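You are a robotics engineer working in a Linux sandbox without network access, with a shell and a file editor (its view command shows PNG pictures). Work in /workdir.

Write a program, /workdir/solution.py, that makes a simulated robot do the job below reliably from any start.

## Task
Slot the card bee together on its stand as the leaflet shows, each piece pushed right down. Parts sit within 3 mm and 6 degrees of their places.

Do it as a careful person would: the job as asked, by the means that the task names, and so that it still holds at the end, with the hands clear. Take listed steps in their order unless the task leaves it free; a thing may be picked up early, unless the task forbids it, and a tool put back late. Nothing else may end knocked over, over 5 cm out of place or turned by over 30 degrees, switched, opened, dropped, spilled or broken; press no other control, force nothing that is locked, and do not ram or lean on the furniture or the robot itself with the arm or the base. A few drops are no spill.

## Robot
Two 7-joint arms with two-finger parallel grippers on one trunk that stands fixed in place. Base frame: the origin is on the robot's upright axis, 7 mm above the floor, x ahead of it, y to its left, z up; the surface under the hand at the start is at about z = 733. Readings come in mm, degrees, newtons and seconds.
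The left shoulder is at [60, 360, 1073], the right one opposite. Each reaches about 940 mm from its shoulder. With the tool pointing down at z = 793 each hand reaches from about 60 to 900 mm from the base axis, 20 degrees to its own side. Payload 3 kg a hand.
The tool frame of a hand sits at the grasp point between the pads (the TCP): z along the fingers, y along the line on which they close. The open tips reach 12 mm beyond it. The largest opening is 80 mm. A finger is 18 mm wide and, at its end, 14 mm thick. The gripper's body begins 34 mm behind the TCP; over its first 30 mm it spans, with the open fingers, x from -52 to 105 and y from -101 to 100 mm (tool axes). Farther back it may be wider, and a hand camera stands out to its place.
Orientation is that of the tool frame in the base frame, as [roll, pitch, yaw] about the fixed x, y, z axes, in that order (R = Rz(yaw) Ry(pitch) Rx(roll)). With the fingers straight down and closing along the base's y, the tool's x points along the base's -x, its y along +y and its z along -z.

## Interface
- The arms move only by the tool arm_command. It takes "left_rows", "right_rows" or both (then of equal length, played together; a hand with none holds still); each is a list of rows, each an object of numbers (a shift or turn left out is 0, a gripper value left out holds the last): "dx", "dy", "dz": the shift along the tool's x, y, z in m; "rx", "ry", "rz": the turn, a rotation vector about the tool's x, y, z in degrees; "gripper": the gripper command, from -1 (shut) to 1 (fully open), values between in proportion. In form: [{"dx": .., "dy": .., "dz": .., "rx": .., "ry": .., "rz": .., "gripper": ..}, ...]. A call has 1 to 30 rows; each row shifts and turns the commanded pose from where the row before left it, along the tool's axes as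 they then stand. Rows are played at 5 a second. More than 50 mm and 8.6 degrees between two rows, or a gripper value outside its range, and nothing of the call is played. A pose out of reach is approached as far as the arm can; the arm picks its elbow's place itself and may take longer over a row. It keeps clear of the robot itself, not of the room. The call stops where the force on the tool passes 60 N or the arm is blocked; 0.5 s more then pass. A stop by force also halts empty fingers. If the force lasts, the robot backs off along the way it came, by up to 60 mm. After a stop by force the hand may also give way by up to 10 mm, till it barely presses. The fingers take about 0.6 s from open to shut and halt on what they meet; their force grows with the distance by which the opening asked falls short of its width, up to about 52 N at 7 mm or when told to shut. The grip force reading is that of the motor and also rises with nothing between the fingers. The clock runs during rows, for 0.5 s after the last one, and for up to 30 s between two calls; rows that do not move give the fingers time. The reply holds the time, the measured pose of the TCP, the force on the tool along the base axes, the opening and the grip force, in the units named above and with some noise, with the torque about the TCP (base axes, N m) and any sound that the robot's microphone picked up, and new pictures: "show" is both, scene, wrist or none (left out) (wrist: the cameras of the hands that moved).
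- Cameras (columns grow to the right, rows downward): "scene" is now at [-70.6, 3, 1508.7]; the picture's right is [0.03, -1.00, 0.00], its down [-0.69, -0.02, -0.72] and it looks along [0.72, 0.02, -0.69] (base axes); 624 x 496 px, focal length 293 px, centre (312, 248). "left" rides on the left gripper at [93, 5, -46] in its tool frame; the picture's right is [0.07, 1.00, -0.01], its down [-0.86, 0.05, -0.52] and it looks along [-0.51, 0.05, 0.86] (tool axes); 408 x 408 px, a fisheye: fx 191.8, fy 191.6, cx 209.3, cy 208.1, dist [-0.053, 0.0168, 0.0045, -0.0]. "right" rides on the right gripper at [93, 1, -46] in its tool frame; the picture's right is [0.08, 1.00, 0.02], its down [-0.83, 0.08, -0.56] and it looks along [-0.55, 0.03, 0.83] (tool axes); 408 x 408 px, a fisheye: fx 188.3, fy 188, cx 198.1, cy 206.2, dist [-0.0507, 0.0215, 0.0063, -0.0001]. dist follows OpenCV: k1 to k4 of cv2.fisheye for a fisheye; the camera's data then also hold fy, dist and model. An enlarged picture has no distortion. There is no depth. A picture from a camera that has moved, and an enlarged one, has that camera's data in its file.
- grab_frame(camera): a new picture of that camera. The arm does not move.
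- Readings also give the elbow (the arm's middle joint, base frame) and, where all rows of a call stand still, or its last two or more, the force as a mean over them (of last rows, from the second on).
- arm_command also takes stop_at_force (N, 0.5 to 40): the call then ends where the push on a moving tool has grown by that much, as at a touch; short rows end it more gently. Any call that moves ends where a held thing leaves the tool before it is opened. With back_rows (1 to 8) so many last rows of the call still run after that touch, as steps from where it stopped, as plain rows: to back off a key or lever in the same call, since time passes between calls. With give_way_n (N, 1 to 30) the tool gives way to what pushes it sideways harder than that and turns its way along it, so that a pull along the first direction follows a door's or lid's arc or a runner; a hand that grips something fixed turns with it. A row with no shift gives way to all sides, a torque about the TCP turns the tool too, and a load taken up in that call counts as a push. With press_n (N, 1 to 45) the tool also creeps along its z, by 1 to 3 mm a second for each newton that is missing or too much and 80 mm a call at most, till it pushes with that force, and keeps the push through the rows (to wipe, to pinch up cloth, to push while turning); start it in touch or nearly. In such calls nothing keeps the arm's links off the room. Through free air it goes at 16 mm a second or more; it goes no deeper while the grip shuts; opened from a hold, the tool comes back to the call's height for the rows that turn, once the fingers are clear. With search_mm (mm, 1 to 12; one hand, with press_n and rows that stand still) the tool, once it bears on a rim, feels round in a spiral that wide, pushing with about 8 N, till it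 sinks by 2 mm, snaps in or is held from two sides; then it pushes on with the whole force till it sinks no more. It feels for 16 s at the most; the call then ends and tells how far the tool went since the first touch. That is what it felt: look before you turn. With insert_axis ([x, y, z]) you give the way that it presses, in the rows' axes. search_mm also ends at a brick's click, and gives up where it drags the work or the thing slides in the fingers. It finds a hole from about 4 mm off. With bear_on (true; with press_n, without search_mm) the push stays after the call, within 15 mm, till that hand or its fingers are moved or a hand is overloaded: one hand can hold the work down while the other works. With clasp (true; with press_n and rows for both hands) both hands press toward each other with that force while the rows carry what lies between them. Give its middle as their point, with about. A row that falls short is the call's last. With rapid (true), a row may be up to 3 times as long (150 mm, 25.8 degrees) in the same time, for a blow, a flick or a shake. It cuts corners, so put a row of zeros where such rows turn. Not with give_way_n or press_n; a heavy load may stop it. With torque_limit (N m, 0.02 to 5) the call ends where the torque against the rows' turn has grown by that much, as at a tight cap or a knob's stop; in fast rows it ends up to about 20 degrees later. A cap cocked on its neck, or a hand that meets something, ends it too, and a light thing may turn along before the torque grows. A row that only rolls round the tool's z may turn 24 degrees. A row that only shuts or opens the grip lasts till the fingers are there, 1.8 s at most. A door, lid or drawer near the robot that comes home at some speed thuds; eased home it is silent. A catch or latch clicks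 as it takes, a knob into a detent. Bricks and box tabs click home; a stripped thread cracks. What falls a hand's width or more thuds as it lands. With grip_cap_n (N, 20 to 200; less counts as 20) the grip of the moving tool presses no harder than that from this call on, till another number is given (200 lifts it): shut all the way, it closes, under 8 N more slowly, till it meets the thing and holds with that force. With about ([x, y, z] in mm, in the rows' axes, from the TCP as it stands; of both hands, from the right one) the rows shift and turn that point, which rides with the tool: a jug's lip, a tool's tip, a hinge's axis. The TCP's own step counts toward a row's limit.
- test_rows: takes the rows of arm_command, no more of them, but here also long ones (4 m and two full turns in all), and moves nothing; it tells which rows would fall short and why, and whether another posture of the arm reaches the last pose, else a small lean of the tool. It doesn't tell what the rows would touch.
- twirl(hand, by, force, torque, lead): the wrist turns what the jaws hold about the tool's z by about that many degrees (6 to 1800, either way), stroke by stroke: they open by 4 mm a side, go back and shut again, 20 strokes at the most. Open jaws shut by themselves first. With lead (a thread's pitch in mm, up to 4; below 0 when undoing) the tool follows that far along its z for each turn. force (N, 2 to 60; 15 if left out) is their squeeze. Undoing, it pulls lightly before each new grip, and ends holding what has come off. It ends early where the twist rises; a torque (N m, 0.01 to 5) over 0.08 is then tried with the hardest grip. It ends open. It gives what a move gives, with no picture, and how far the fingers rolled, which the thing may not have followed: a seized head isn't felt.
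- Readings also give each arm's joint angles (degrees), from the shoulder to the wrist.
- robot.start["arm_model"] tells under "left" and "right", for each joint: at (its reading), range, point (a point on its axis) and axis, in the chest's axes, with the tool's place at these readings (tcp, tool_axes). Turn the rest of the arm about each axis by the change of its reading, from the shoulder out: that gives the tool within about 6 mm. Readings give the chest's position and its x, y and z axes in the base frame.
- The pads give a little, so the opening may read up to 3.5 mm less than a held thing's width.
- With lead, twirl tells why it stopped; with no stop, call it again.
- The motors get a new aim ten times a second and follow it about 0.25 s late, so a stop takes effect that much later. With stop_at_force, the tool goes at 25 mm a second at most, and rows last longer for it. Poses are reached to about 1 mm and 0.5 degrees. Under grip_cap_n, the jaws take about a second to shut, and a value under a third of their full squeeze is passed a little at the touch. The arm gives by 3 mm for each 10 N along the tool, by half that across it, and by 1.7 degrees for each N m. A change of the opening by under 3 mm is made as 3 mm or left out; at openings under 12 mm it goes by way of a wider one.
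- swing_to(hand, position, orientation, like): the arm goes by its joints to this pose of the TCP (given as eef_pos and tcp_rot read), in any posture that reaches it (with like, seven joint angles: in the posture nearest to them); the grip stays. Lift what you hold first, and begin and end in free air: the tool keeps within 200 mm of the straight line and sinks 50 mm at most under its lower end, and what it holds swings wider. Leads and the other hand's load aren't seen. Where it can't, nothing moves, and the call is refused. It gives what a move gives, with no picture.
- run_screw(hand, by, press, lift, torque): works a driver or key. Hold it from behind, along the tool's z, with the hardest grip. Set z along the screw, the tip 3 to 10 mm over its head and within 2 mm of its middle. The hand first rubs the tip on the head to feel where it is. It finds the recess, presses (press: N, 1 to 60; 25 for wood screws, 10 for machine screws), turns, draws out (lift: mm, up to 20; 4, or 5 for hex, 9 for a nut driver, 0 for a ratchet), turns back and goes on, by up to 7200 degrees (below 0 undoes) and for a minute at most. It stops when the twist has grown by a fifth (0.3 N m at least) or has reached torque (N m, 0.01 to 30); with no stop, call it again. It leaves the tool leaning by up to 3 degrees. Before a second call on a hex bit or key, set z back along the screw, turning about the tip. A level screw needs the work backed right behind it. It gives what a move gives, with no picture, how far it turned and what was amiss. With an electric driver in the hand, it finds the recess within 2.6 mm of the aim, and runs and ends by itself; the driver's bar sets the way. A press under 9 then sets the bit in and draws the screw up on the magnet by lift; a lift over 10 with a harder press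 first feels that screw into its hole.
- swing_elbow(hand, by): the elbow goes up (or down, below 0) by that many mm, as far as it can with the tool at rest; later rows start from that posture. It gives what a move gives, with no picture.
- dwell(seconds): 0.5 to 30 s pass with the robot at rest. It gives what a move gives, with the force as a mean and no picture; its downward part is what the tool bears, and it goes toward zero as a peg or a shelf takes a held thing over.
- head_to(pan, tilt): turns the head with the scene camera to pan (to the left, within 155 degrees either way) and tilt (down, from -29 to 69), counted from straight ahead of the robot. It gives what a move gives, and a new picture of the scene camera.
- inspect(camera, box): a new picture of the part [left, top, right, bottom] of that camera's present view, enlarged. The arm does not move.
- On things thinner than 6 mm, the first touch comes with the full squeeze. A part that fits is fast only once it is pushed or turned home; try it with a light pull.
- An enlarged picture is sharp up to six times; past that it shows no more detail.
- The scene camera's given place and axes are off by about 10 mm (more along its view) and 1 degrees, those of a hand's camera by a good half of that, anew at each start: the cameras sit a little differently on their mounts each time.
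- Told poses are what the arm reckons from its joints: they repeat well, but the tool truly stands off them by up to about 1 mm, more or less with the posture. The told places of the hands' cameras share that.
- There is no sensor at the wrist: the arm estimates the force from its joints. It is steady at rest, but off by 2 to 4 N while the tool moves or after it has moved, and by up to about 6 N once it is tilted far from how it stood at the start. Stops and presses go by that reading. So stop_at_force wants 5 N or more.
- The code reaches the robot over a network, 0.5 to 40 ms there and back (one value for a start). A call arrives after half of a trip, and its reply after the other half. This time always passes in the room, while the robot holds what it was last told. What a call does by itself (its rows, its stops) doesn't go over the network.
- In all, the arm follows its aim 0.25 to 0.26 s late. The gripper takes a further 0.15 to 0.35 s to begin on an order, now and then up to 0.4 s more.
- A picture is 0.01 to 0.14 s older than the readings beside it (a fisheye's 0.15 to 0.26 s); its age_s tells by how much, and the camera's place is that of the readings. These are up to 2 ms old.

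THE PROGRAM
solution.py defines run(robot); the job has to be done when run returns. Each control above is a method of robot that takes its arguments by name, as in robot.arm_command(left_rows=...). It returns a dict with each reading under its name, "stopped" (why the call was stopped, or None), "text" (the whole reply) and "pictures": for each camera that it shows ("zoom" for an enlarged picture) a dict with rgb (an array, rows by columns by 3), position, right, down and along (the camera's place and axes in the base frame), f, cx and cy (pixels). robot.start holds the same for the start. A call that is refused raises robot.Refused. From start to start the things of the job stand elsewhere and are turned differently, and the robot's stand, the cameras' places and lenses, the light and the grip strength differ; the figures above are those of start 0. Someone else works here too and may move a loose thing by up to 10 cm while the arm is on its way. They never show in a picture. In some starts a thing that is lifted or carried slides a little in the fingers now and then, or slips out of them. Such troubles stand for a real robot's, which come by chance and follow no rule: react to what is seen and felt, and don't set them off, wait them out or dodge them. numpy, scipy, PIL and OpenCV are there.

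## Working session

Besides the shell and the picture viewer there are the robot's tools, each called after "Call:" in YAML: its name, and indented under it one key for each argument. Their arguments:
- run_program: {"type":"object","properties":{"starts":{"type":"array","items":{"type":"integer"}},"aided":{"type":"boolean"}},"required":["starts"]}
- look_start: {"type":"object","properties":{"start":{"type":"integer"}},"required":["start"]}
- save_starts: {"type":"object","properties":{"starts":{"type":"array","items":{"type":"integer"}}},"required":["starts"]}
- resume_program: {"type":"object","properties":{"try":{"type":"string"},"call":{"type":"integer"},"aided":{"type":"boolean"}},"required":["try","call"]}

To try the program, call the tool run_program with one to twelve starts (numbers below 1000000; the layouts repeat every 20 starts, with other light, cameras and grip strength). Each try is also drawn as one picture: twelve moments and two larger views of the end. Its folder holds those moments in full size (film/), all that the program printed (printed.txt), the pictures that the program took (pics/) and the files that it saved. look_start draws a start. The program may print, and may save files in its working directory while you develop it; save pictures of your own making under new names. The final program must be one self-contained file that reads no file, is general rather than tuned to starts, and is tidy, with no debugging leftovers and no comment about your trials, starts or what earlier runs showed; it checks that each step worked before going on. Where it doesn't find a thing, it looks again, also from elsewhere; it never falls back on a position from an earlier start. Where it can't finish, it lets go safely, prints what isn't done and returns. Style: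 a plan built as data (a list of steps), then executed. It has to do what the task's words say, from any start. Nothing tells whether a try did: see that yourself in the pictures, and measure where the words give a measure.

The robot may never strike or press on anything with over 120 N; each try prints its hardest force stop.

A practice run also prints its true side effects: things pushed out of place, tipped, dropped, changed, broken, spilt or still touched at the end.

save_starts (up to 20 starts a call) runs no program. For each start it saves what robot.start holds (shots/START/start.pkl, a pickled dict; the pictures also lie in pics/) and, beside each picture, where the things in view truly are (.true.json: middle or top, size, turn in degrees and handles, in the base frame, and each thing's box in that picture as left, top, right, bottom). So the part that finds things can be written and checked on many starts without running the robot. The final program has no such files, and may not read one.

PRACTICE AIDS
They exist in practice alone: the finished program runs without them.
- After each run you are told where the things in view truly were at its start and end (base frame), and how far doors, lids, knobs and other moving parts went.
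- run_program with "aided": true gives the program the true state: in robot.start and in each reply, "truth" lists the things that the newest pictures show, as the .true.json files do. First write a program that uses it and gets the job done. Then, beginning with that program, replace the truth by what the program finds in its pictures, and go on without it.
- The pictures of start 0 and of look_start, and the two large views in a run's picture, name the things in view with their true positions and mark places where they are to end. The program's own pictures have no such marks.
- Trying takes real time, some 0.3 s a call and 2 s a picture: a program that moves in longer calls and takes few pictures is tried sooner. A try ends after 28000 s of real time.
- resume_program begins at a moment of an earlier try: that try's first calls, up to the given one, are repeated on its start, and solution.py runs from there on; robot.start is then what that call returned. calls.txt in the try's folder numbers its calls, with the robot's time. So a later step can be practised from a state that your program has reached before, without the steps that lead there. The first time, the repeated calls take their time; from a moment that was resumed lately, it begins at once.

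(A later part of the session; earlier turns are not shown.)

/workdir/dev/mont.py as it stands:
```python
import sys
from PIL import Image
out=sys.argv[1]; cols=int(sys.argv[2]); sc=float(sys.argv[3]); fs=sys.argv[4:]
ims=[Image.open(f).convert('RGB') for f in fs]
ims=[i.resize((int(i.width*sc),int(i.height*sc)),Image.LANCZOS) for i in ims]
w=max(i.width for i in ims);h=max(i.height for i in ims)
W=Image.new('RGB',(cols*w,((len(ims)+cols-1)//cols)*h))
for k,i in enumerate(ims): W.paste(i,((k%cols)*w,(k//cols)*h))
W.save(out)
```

View /workdir/runs/013_start37/film.png

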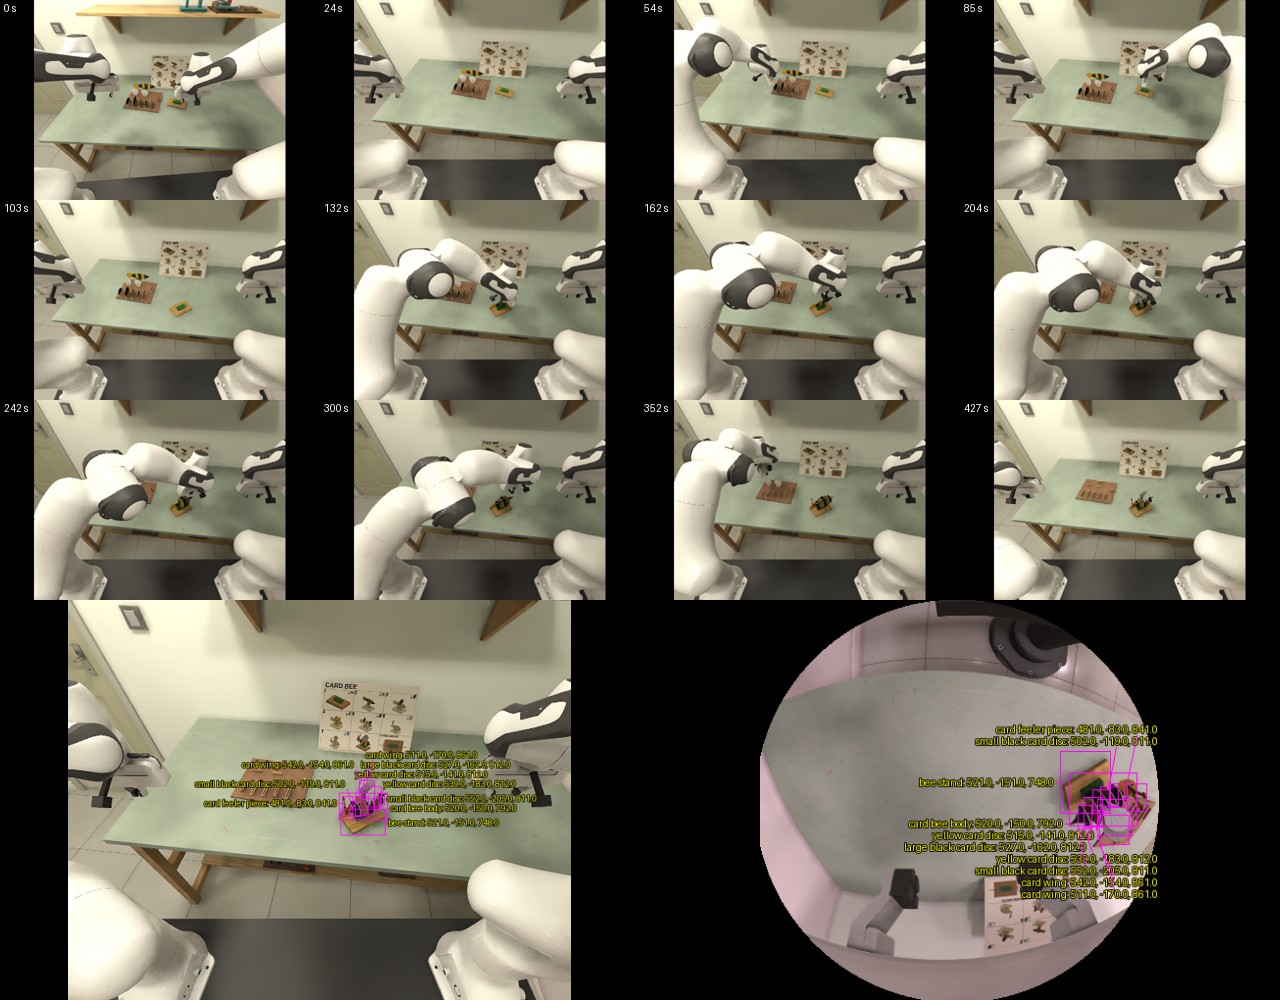

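```bash
cd /workdir && python dev/mont.py pics/m.png 1 0.85 runs/013_start37/d004.jpg runs/013_start37/d006.jpg runs/013_start37/d031.jpg; grep -E "take|dragged|seated" runs/013_start29/log.txt | cut -c1-200
```

```text
50|64s take body [-0.  -0.3  0.  -0.7  0.  -0. ] 0.7816513538360595 [d001]
73|102s seated [ 0.1  0.9  0.4 -0.6 -0.1 -0.1] [0.93, 0.93] [d004]
77|106s take large black disc [-0.1 -0.8  0.  -0.5  0.  -0.4] 0.7677419185638427 [d005]
98|151s seated [ 0.   0.1 -0.1  0.2 -0.1  0.3] [0.92, 0.9, 0.9] [d008]
102|155s take yellow disc [-0.1 -0.6  0.   0.4  0.   0.3] 0.6901960849761962 [d009]
120|189s seated [-0.1  0.1 -0.1  0.2 -0.2  0.5] [0.89, 0.87, 0.91, 0.92] [d012]
124|192s take yellow disc [-0.1 -0.6  0.  -0.3 -0.   0.2] 0.7607842922210692 [d013]
142|225s seated [ 0.1  0.  -0.1  0.2  0.   0.1] [0.93, 0.92, 0.61, 0.92, 0.93] [d016]
146|229s take small black disc [-0.1 -0.4  0.  -0.5  0.  -0. ] 0.7534883499145507 [d017]
167|265s seated [ 0.   0.3 -0.   0.4 -0.2 -6.1] [0.91, 0.86, 0.91, 0.2, 0.79, 0.95] [d020]
171|269s take small black disc [-0.1 -0.9  0.  -0.4  0.  -0. ] 0.7534883499145507 [d021]
192|303s seated [-0.1 -0.2  0.  -0.1 -0.1 -0.1] [0.93, 0.9, 0.69, 0.94, 0.91, 0.96, 0.91] [d024]
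196|306s take feeler piece [-0.1 -1.3 -0.  -0.9 -0.   1. ] 0.5422357082366943 [d025]
218|357s seated [ 0.   0.7  0.1  0.  -0.1 -4.7] [0.93, 0.89, 0.96, 0.86, 0.0, 0.59, 0.92, 0.14] [d028]
222|362s take wing [ 0.1 -1.3  0.  -0.1  0.   2.2] 0.33993127346038815 [d029]
```

View /workdir/pics/m.png

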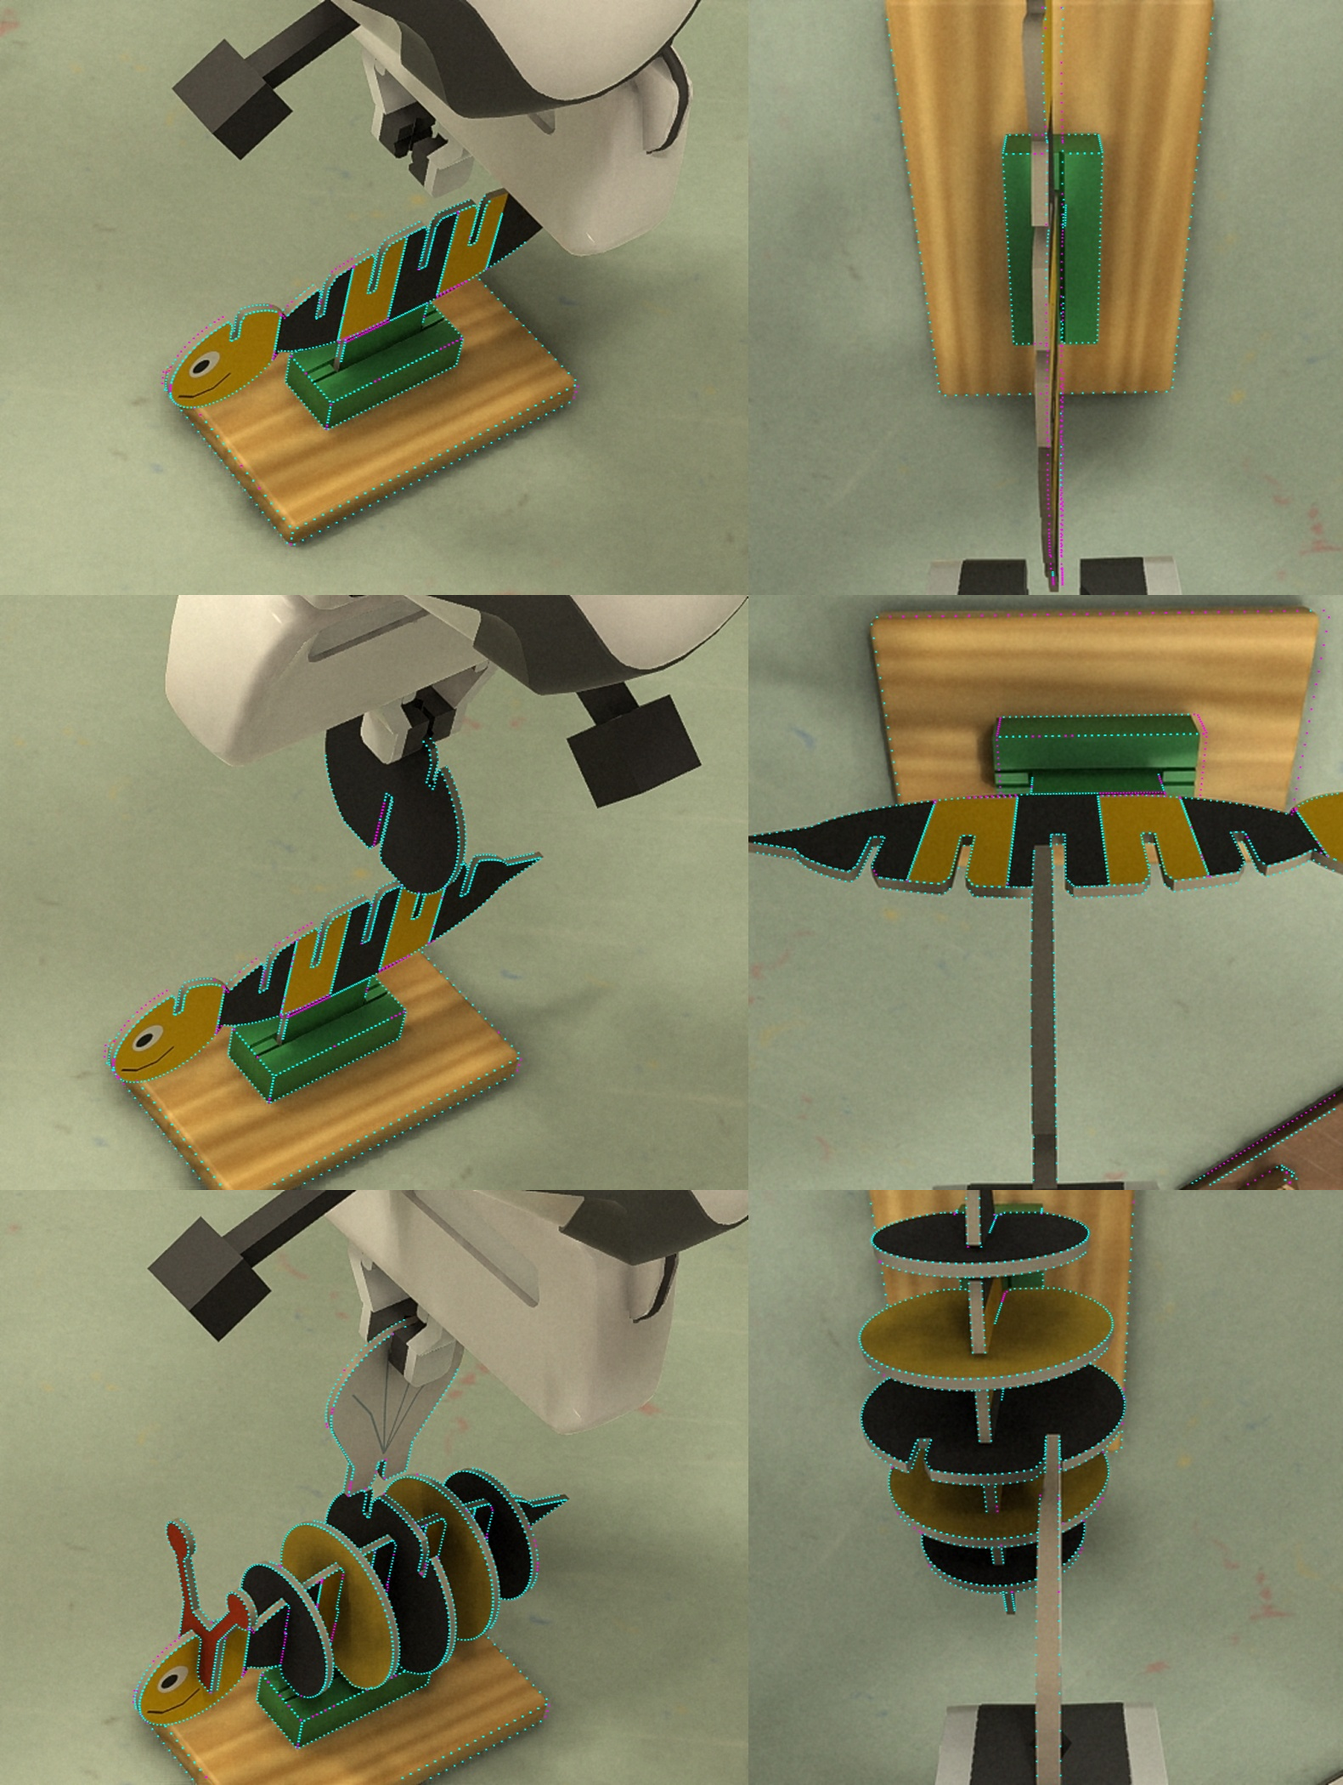

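```bash
cd /workdir/runs/013_start29 && python -c "
import cv2,numpy as np
a=np.hstack([cv2.imread(f'd0{i}.jpg') for i in (21,25,29)]); b=cv2.imread('d020.jpg'); c=cv2.imread('d019.jpg')[:,-700:]
b=np.hstack([c,b[:,90:790],b[:,-700:]])
cv2.imwrite('../../pics/m.png',cv2.resize(np.vstack([a,b]),None,fx=.75,fy=.75,interpolation=cv2.INTER_AREA))"; sed -n 195,205p calls.txt | cut -c1-200
```

```text
195 270.7 s arm_command
196 270.8 s inspect
197 273.0 s arm_command
198 273.7 s arm_command
199 274.5 s arm_command
200 275.2 s arm_command
201 276.4 s arm_command
202 279.4 s arm_command
203 284.1 s arm_command
204 284.1 s inspect
205 284.2 s inspect
```

View /workdir/pics/m.png

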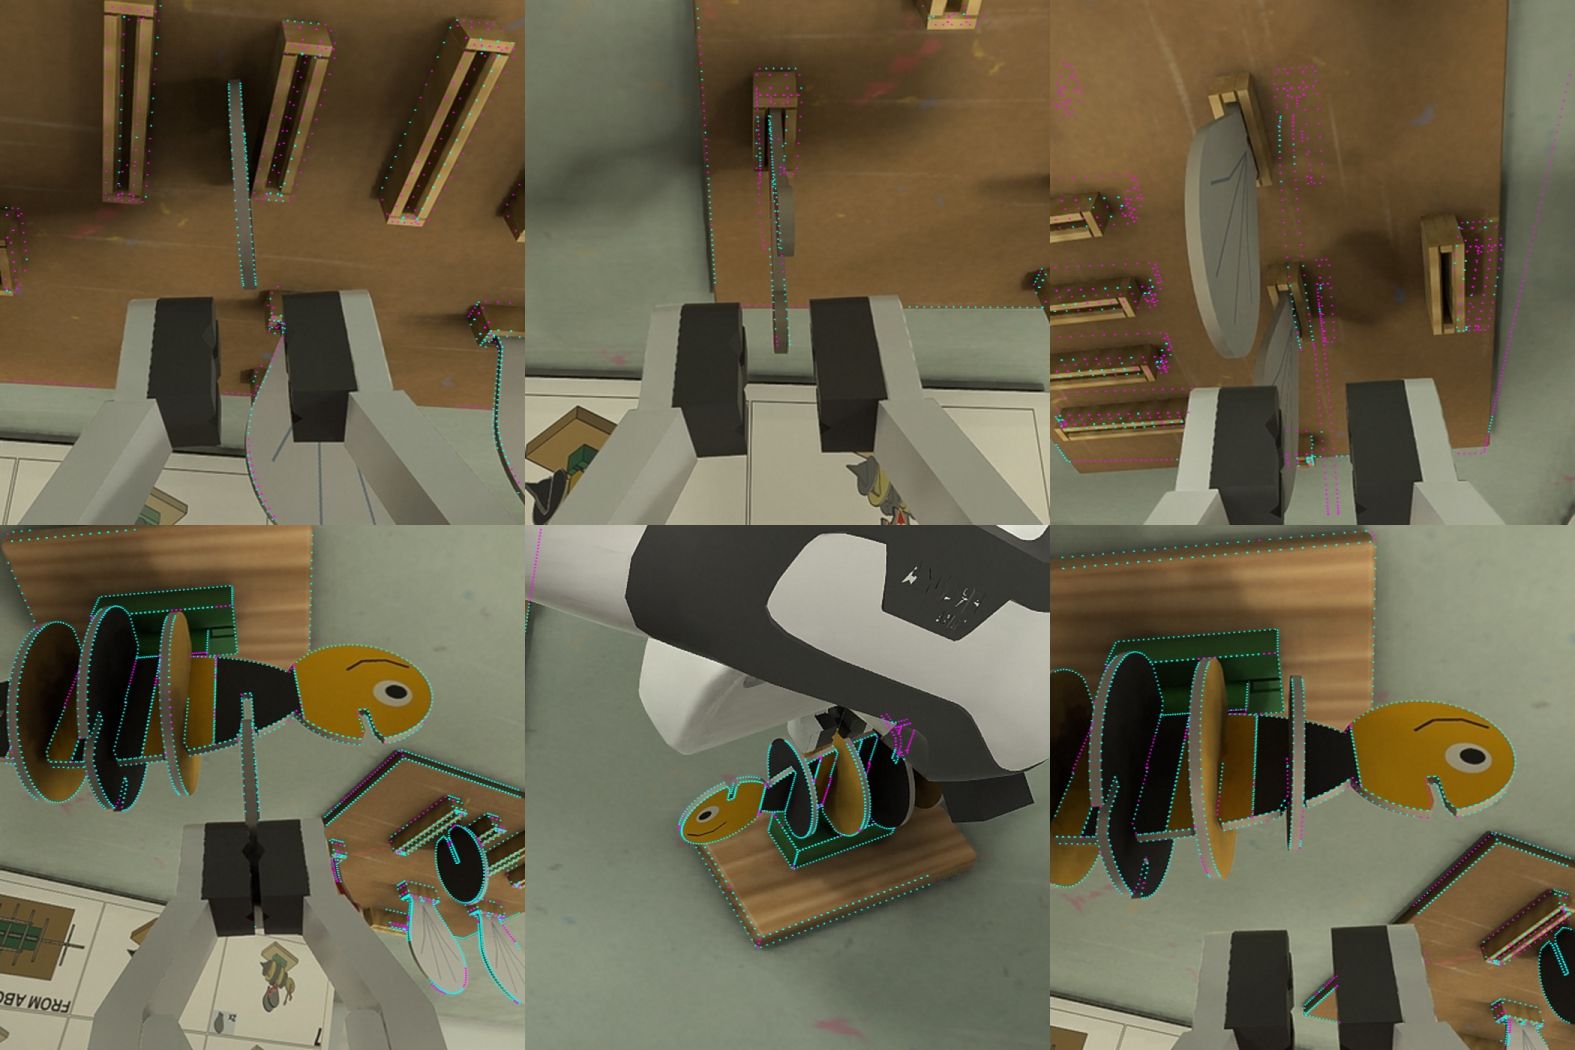

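```bash
cd /workdir && ls && ls src dev runs | head -100 && wc -l src/* && cat dev/mk.sh dev/harness.py
```

```text
dev
pics
runs
shots
solution.py
src
start0
dev:
aided1.py
base.py
harness.py
ld.py
mk.sh
mont.py
r2.py
rect.py
refine.py
sizes.py
sv.py
t_cards.py
t_col.py
t_pad.py
top.py
truths.py

runs:
002_start0
003_start13
004_start13
007_start13
008_start13
009_start0
009_start13
009_start17
009_start2
009_start4
009_start6
010_start13
010_start17
010_start2
010_start4
011_start13
011_start2
011_start4
012_start20
012_start21
012_start22
012_start24
012_start26
012_start29
012_start32
012_start37
013_start29
013_start37

src:
a_geometry.py
b_vision.py
c_robot.py
d_scene.py
f_job.py
  283 src/a_geometry.py
  336 src/b_vision.py
   88 src/c_robot.py
  243 src/d_scene.py
  340 src/f_job.py
 1290 total
#!/bin/sh
# dev build: sources + harness + optional test main
cd /workdir && cat src/?_*.py dev/harness.py $@ > solution.py && python -c "import solution"


# ======================= dev harness
import pickle, time, traceback, os, copy
np.set_printoptions(precision=1, suppress=True, linewidth=200, legacy='1.25')
class G: log=None; b=None; n=0; calls=0; truth={}; t0=time.time(); clock=0
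def _draw(view, things, sc):
    im=cv2.resize(view.lens['rgb'],None,fx=sc,fy=sc,interpolation=cv2.INTER_CUBIC)
    for p in things:
        m=match_edges(p,view,things+view.hands,0)
        ok=((np.abs(m.offsets)<np.maximum(1.3,.4*norm(m.gains))[:,None])*m.strengths).max(axis=1,initial=0)>0.2
        for (u,v),o in zip((view.pixels(m.points)+.5)*sc-.5,ok):
            cv2.circle(im,(int(u*16),int(v*16)),8,(0,255,255) if o else (255,0,255),-1,cv2.LINE_AA,4)
    return im
def DEBUG(*a, views=None, extra=()):
    if G.log is None: G.log=open('log.txt','w')
    if views:
        G.n+=1; a+=(f'[d{G.n:03d}]',)
        cv2.imwrite(f'd{G.n:03d}.jpg',np.hstack([_draw(v,G.b.with_things(list(extra)),700/v.extent[1])[:700] for v in views])[...,::-1])
    print(f'{G.calls}|{time.time()-G.t0:.0f}s',*a,file=G.log,flush=True)
def STEP(b,title):
    G.b=b; DEBUG('=====',title); SAVE(b)
class _P(pickle.Pickler):
    def persistent_id(s,o):
        if isinstance(o,Spy): return 'robot'
        if isinstance(o,(Shape,type)) or isinstance(o,Joint):
            for k,v in globals().items():
                if v is o and k!='Rotation': return k
            for i,st in enumerate(PLAN):
                if st[-1] is o: return i
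class _U(pickle.Unpickler):
    def persistent_load(s,k): return G.robot if k=='robot' else PLAN[k][-1] if isinstance(k,int) else globals()[k]
def SAVE(b):
    d={k:v for k,v in b.__dict__.items() if k!='first_view'}
    if hasattr(b,'first_view') and not os.path.exists('first.pkl'): _P(open('first.pkl','wb')).dump(b.first_view)
    _P(open(f'state{G.calls}.pkl','wb')).dump(d)
class Spy:
    def __init__(s,r): s.r=r; s.start=r.start; s.Refused=r.Refused
    def __getattr__(s,n):
        def f(**k):
            try: r=getattr(s.r,n)(**k)
            except s.Refused as e: DEBUG('REFUSED',n,e); raise
            finally: G.calls+=1
            x=[l for l in r['text'].split('\n') if not l.startswith(('right','left','chest','head','clock')) and 'of its own' not in l]
            if (r.get('stopped') or 'heard' in r['text'] or 'short' in r['text']) and n!='test_rows':
                h='left' if 'left_rows' in k or k.get('hand')=='left' else 'right'
                DEBUG('  !',n,{a:b for a,b in k.items() if 'rows' not in a},' '.join(x)[:170],r.get(h+'_eef_pos'),r.get(h+'_ft_force'),r.get(h+'_grip_width'))
            return r
        return f
_run=run
def run(robot):
    G.robot=Spy(robot); G.t0=time.time()
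    try: (MAIN if 'MAIN' in globals() else _run)(G.robot)
    except Exception: print(traceback.format_exc()[-700:]); DEBUG(traceback.format_exc())
    if G.b:
        SAVE(G.b); DEBUG('END k',round(G.b.size.value,3),'z',G.b.table.place[2].round(1),'brink',G.b.brink.place,heading_of(G.b.brink.pose[:,0]).round(1),'cpu',round(time.process_time()))
```

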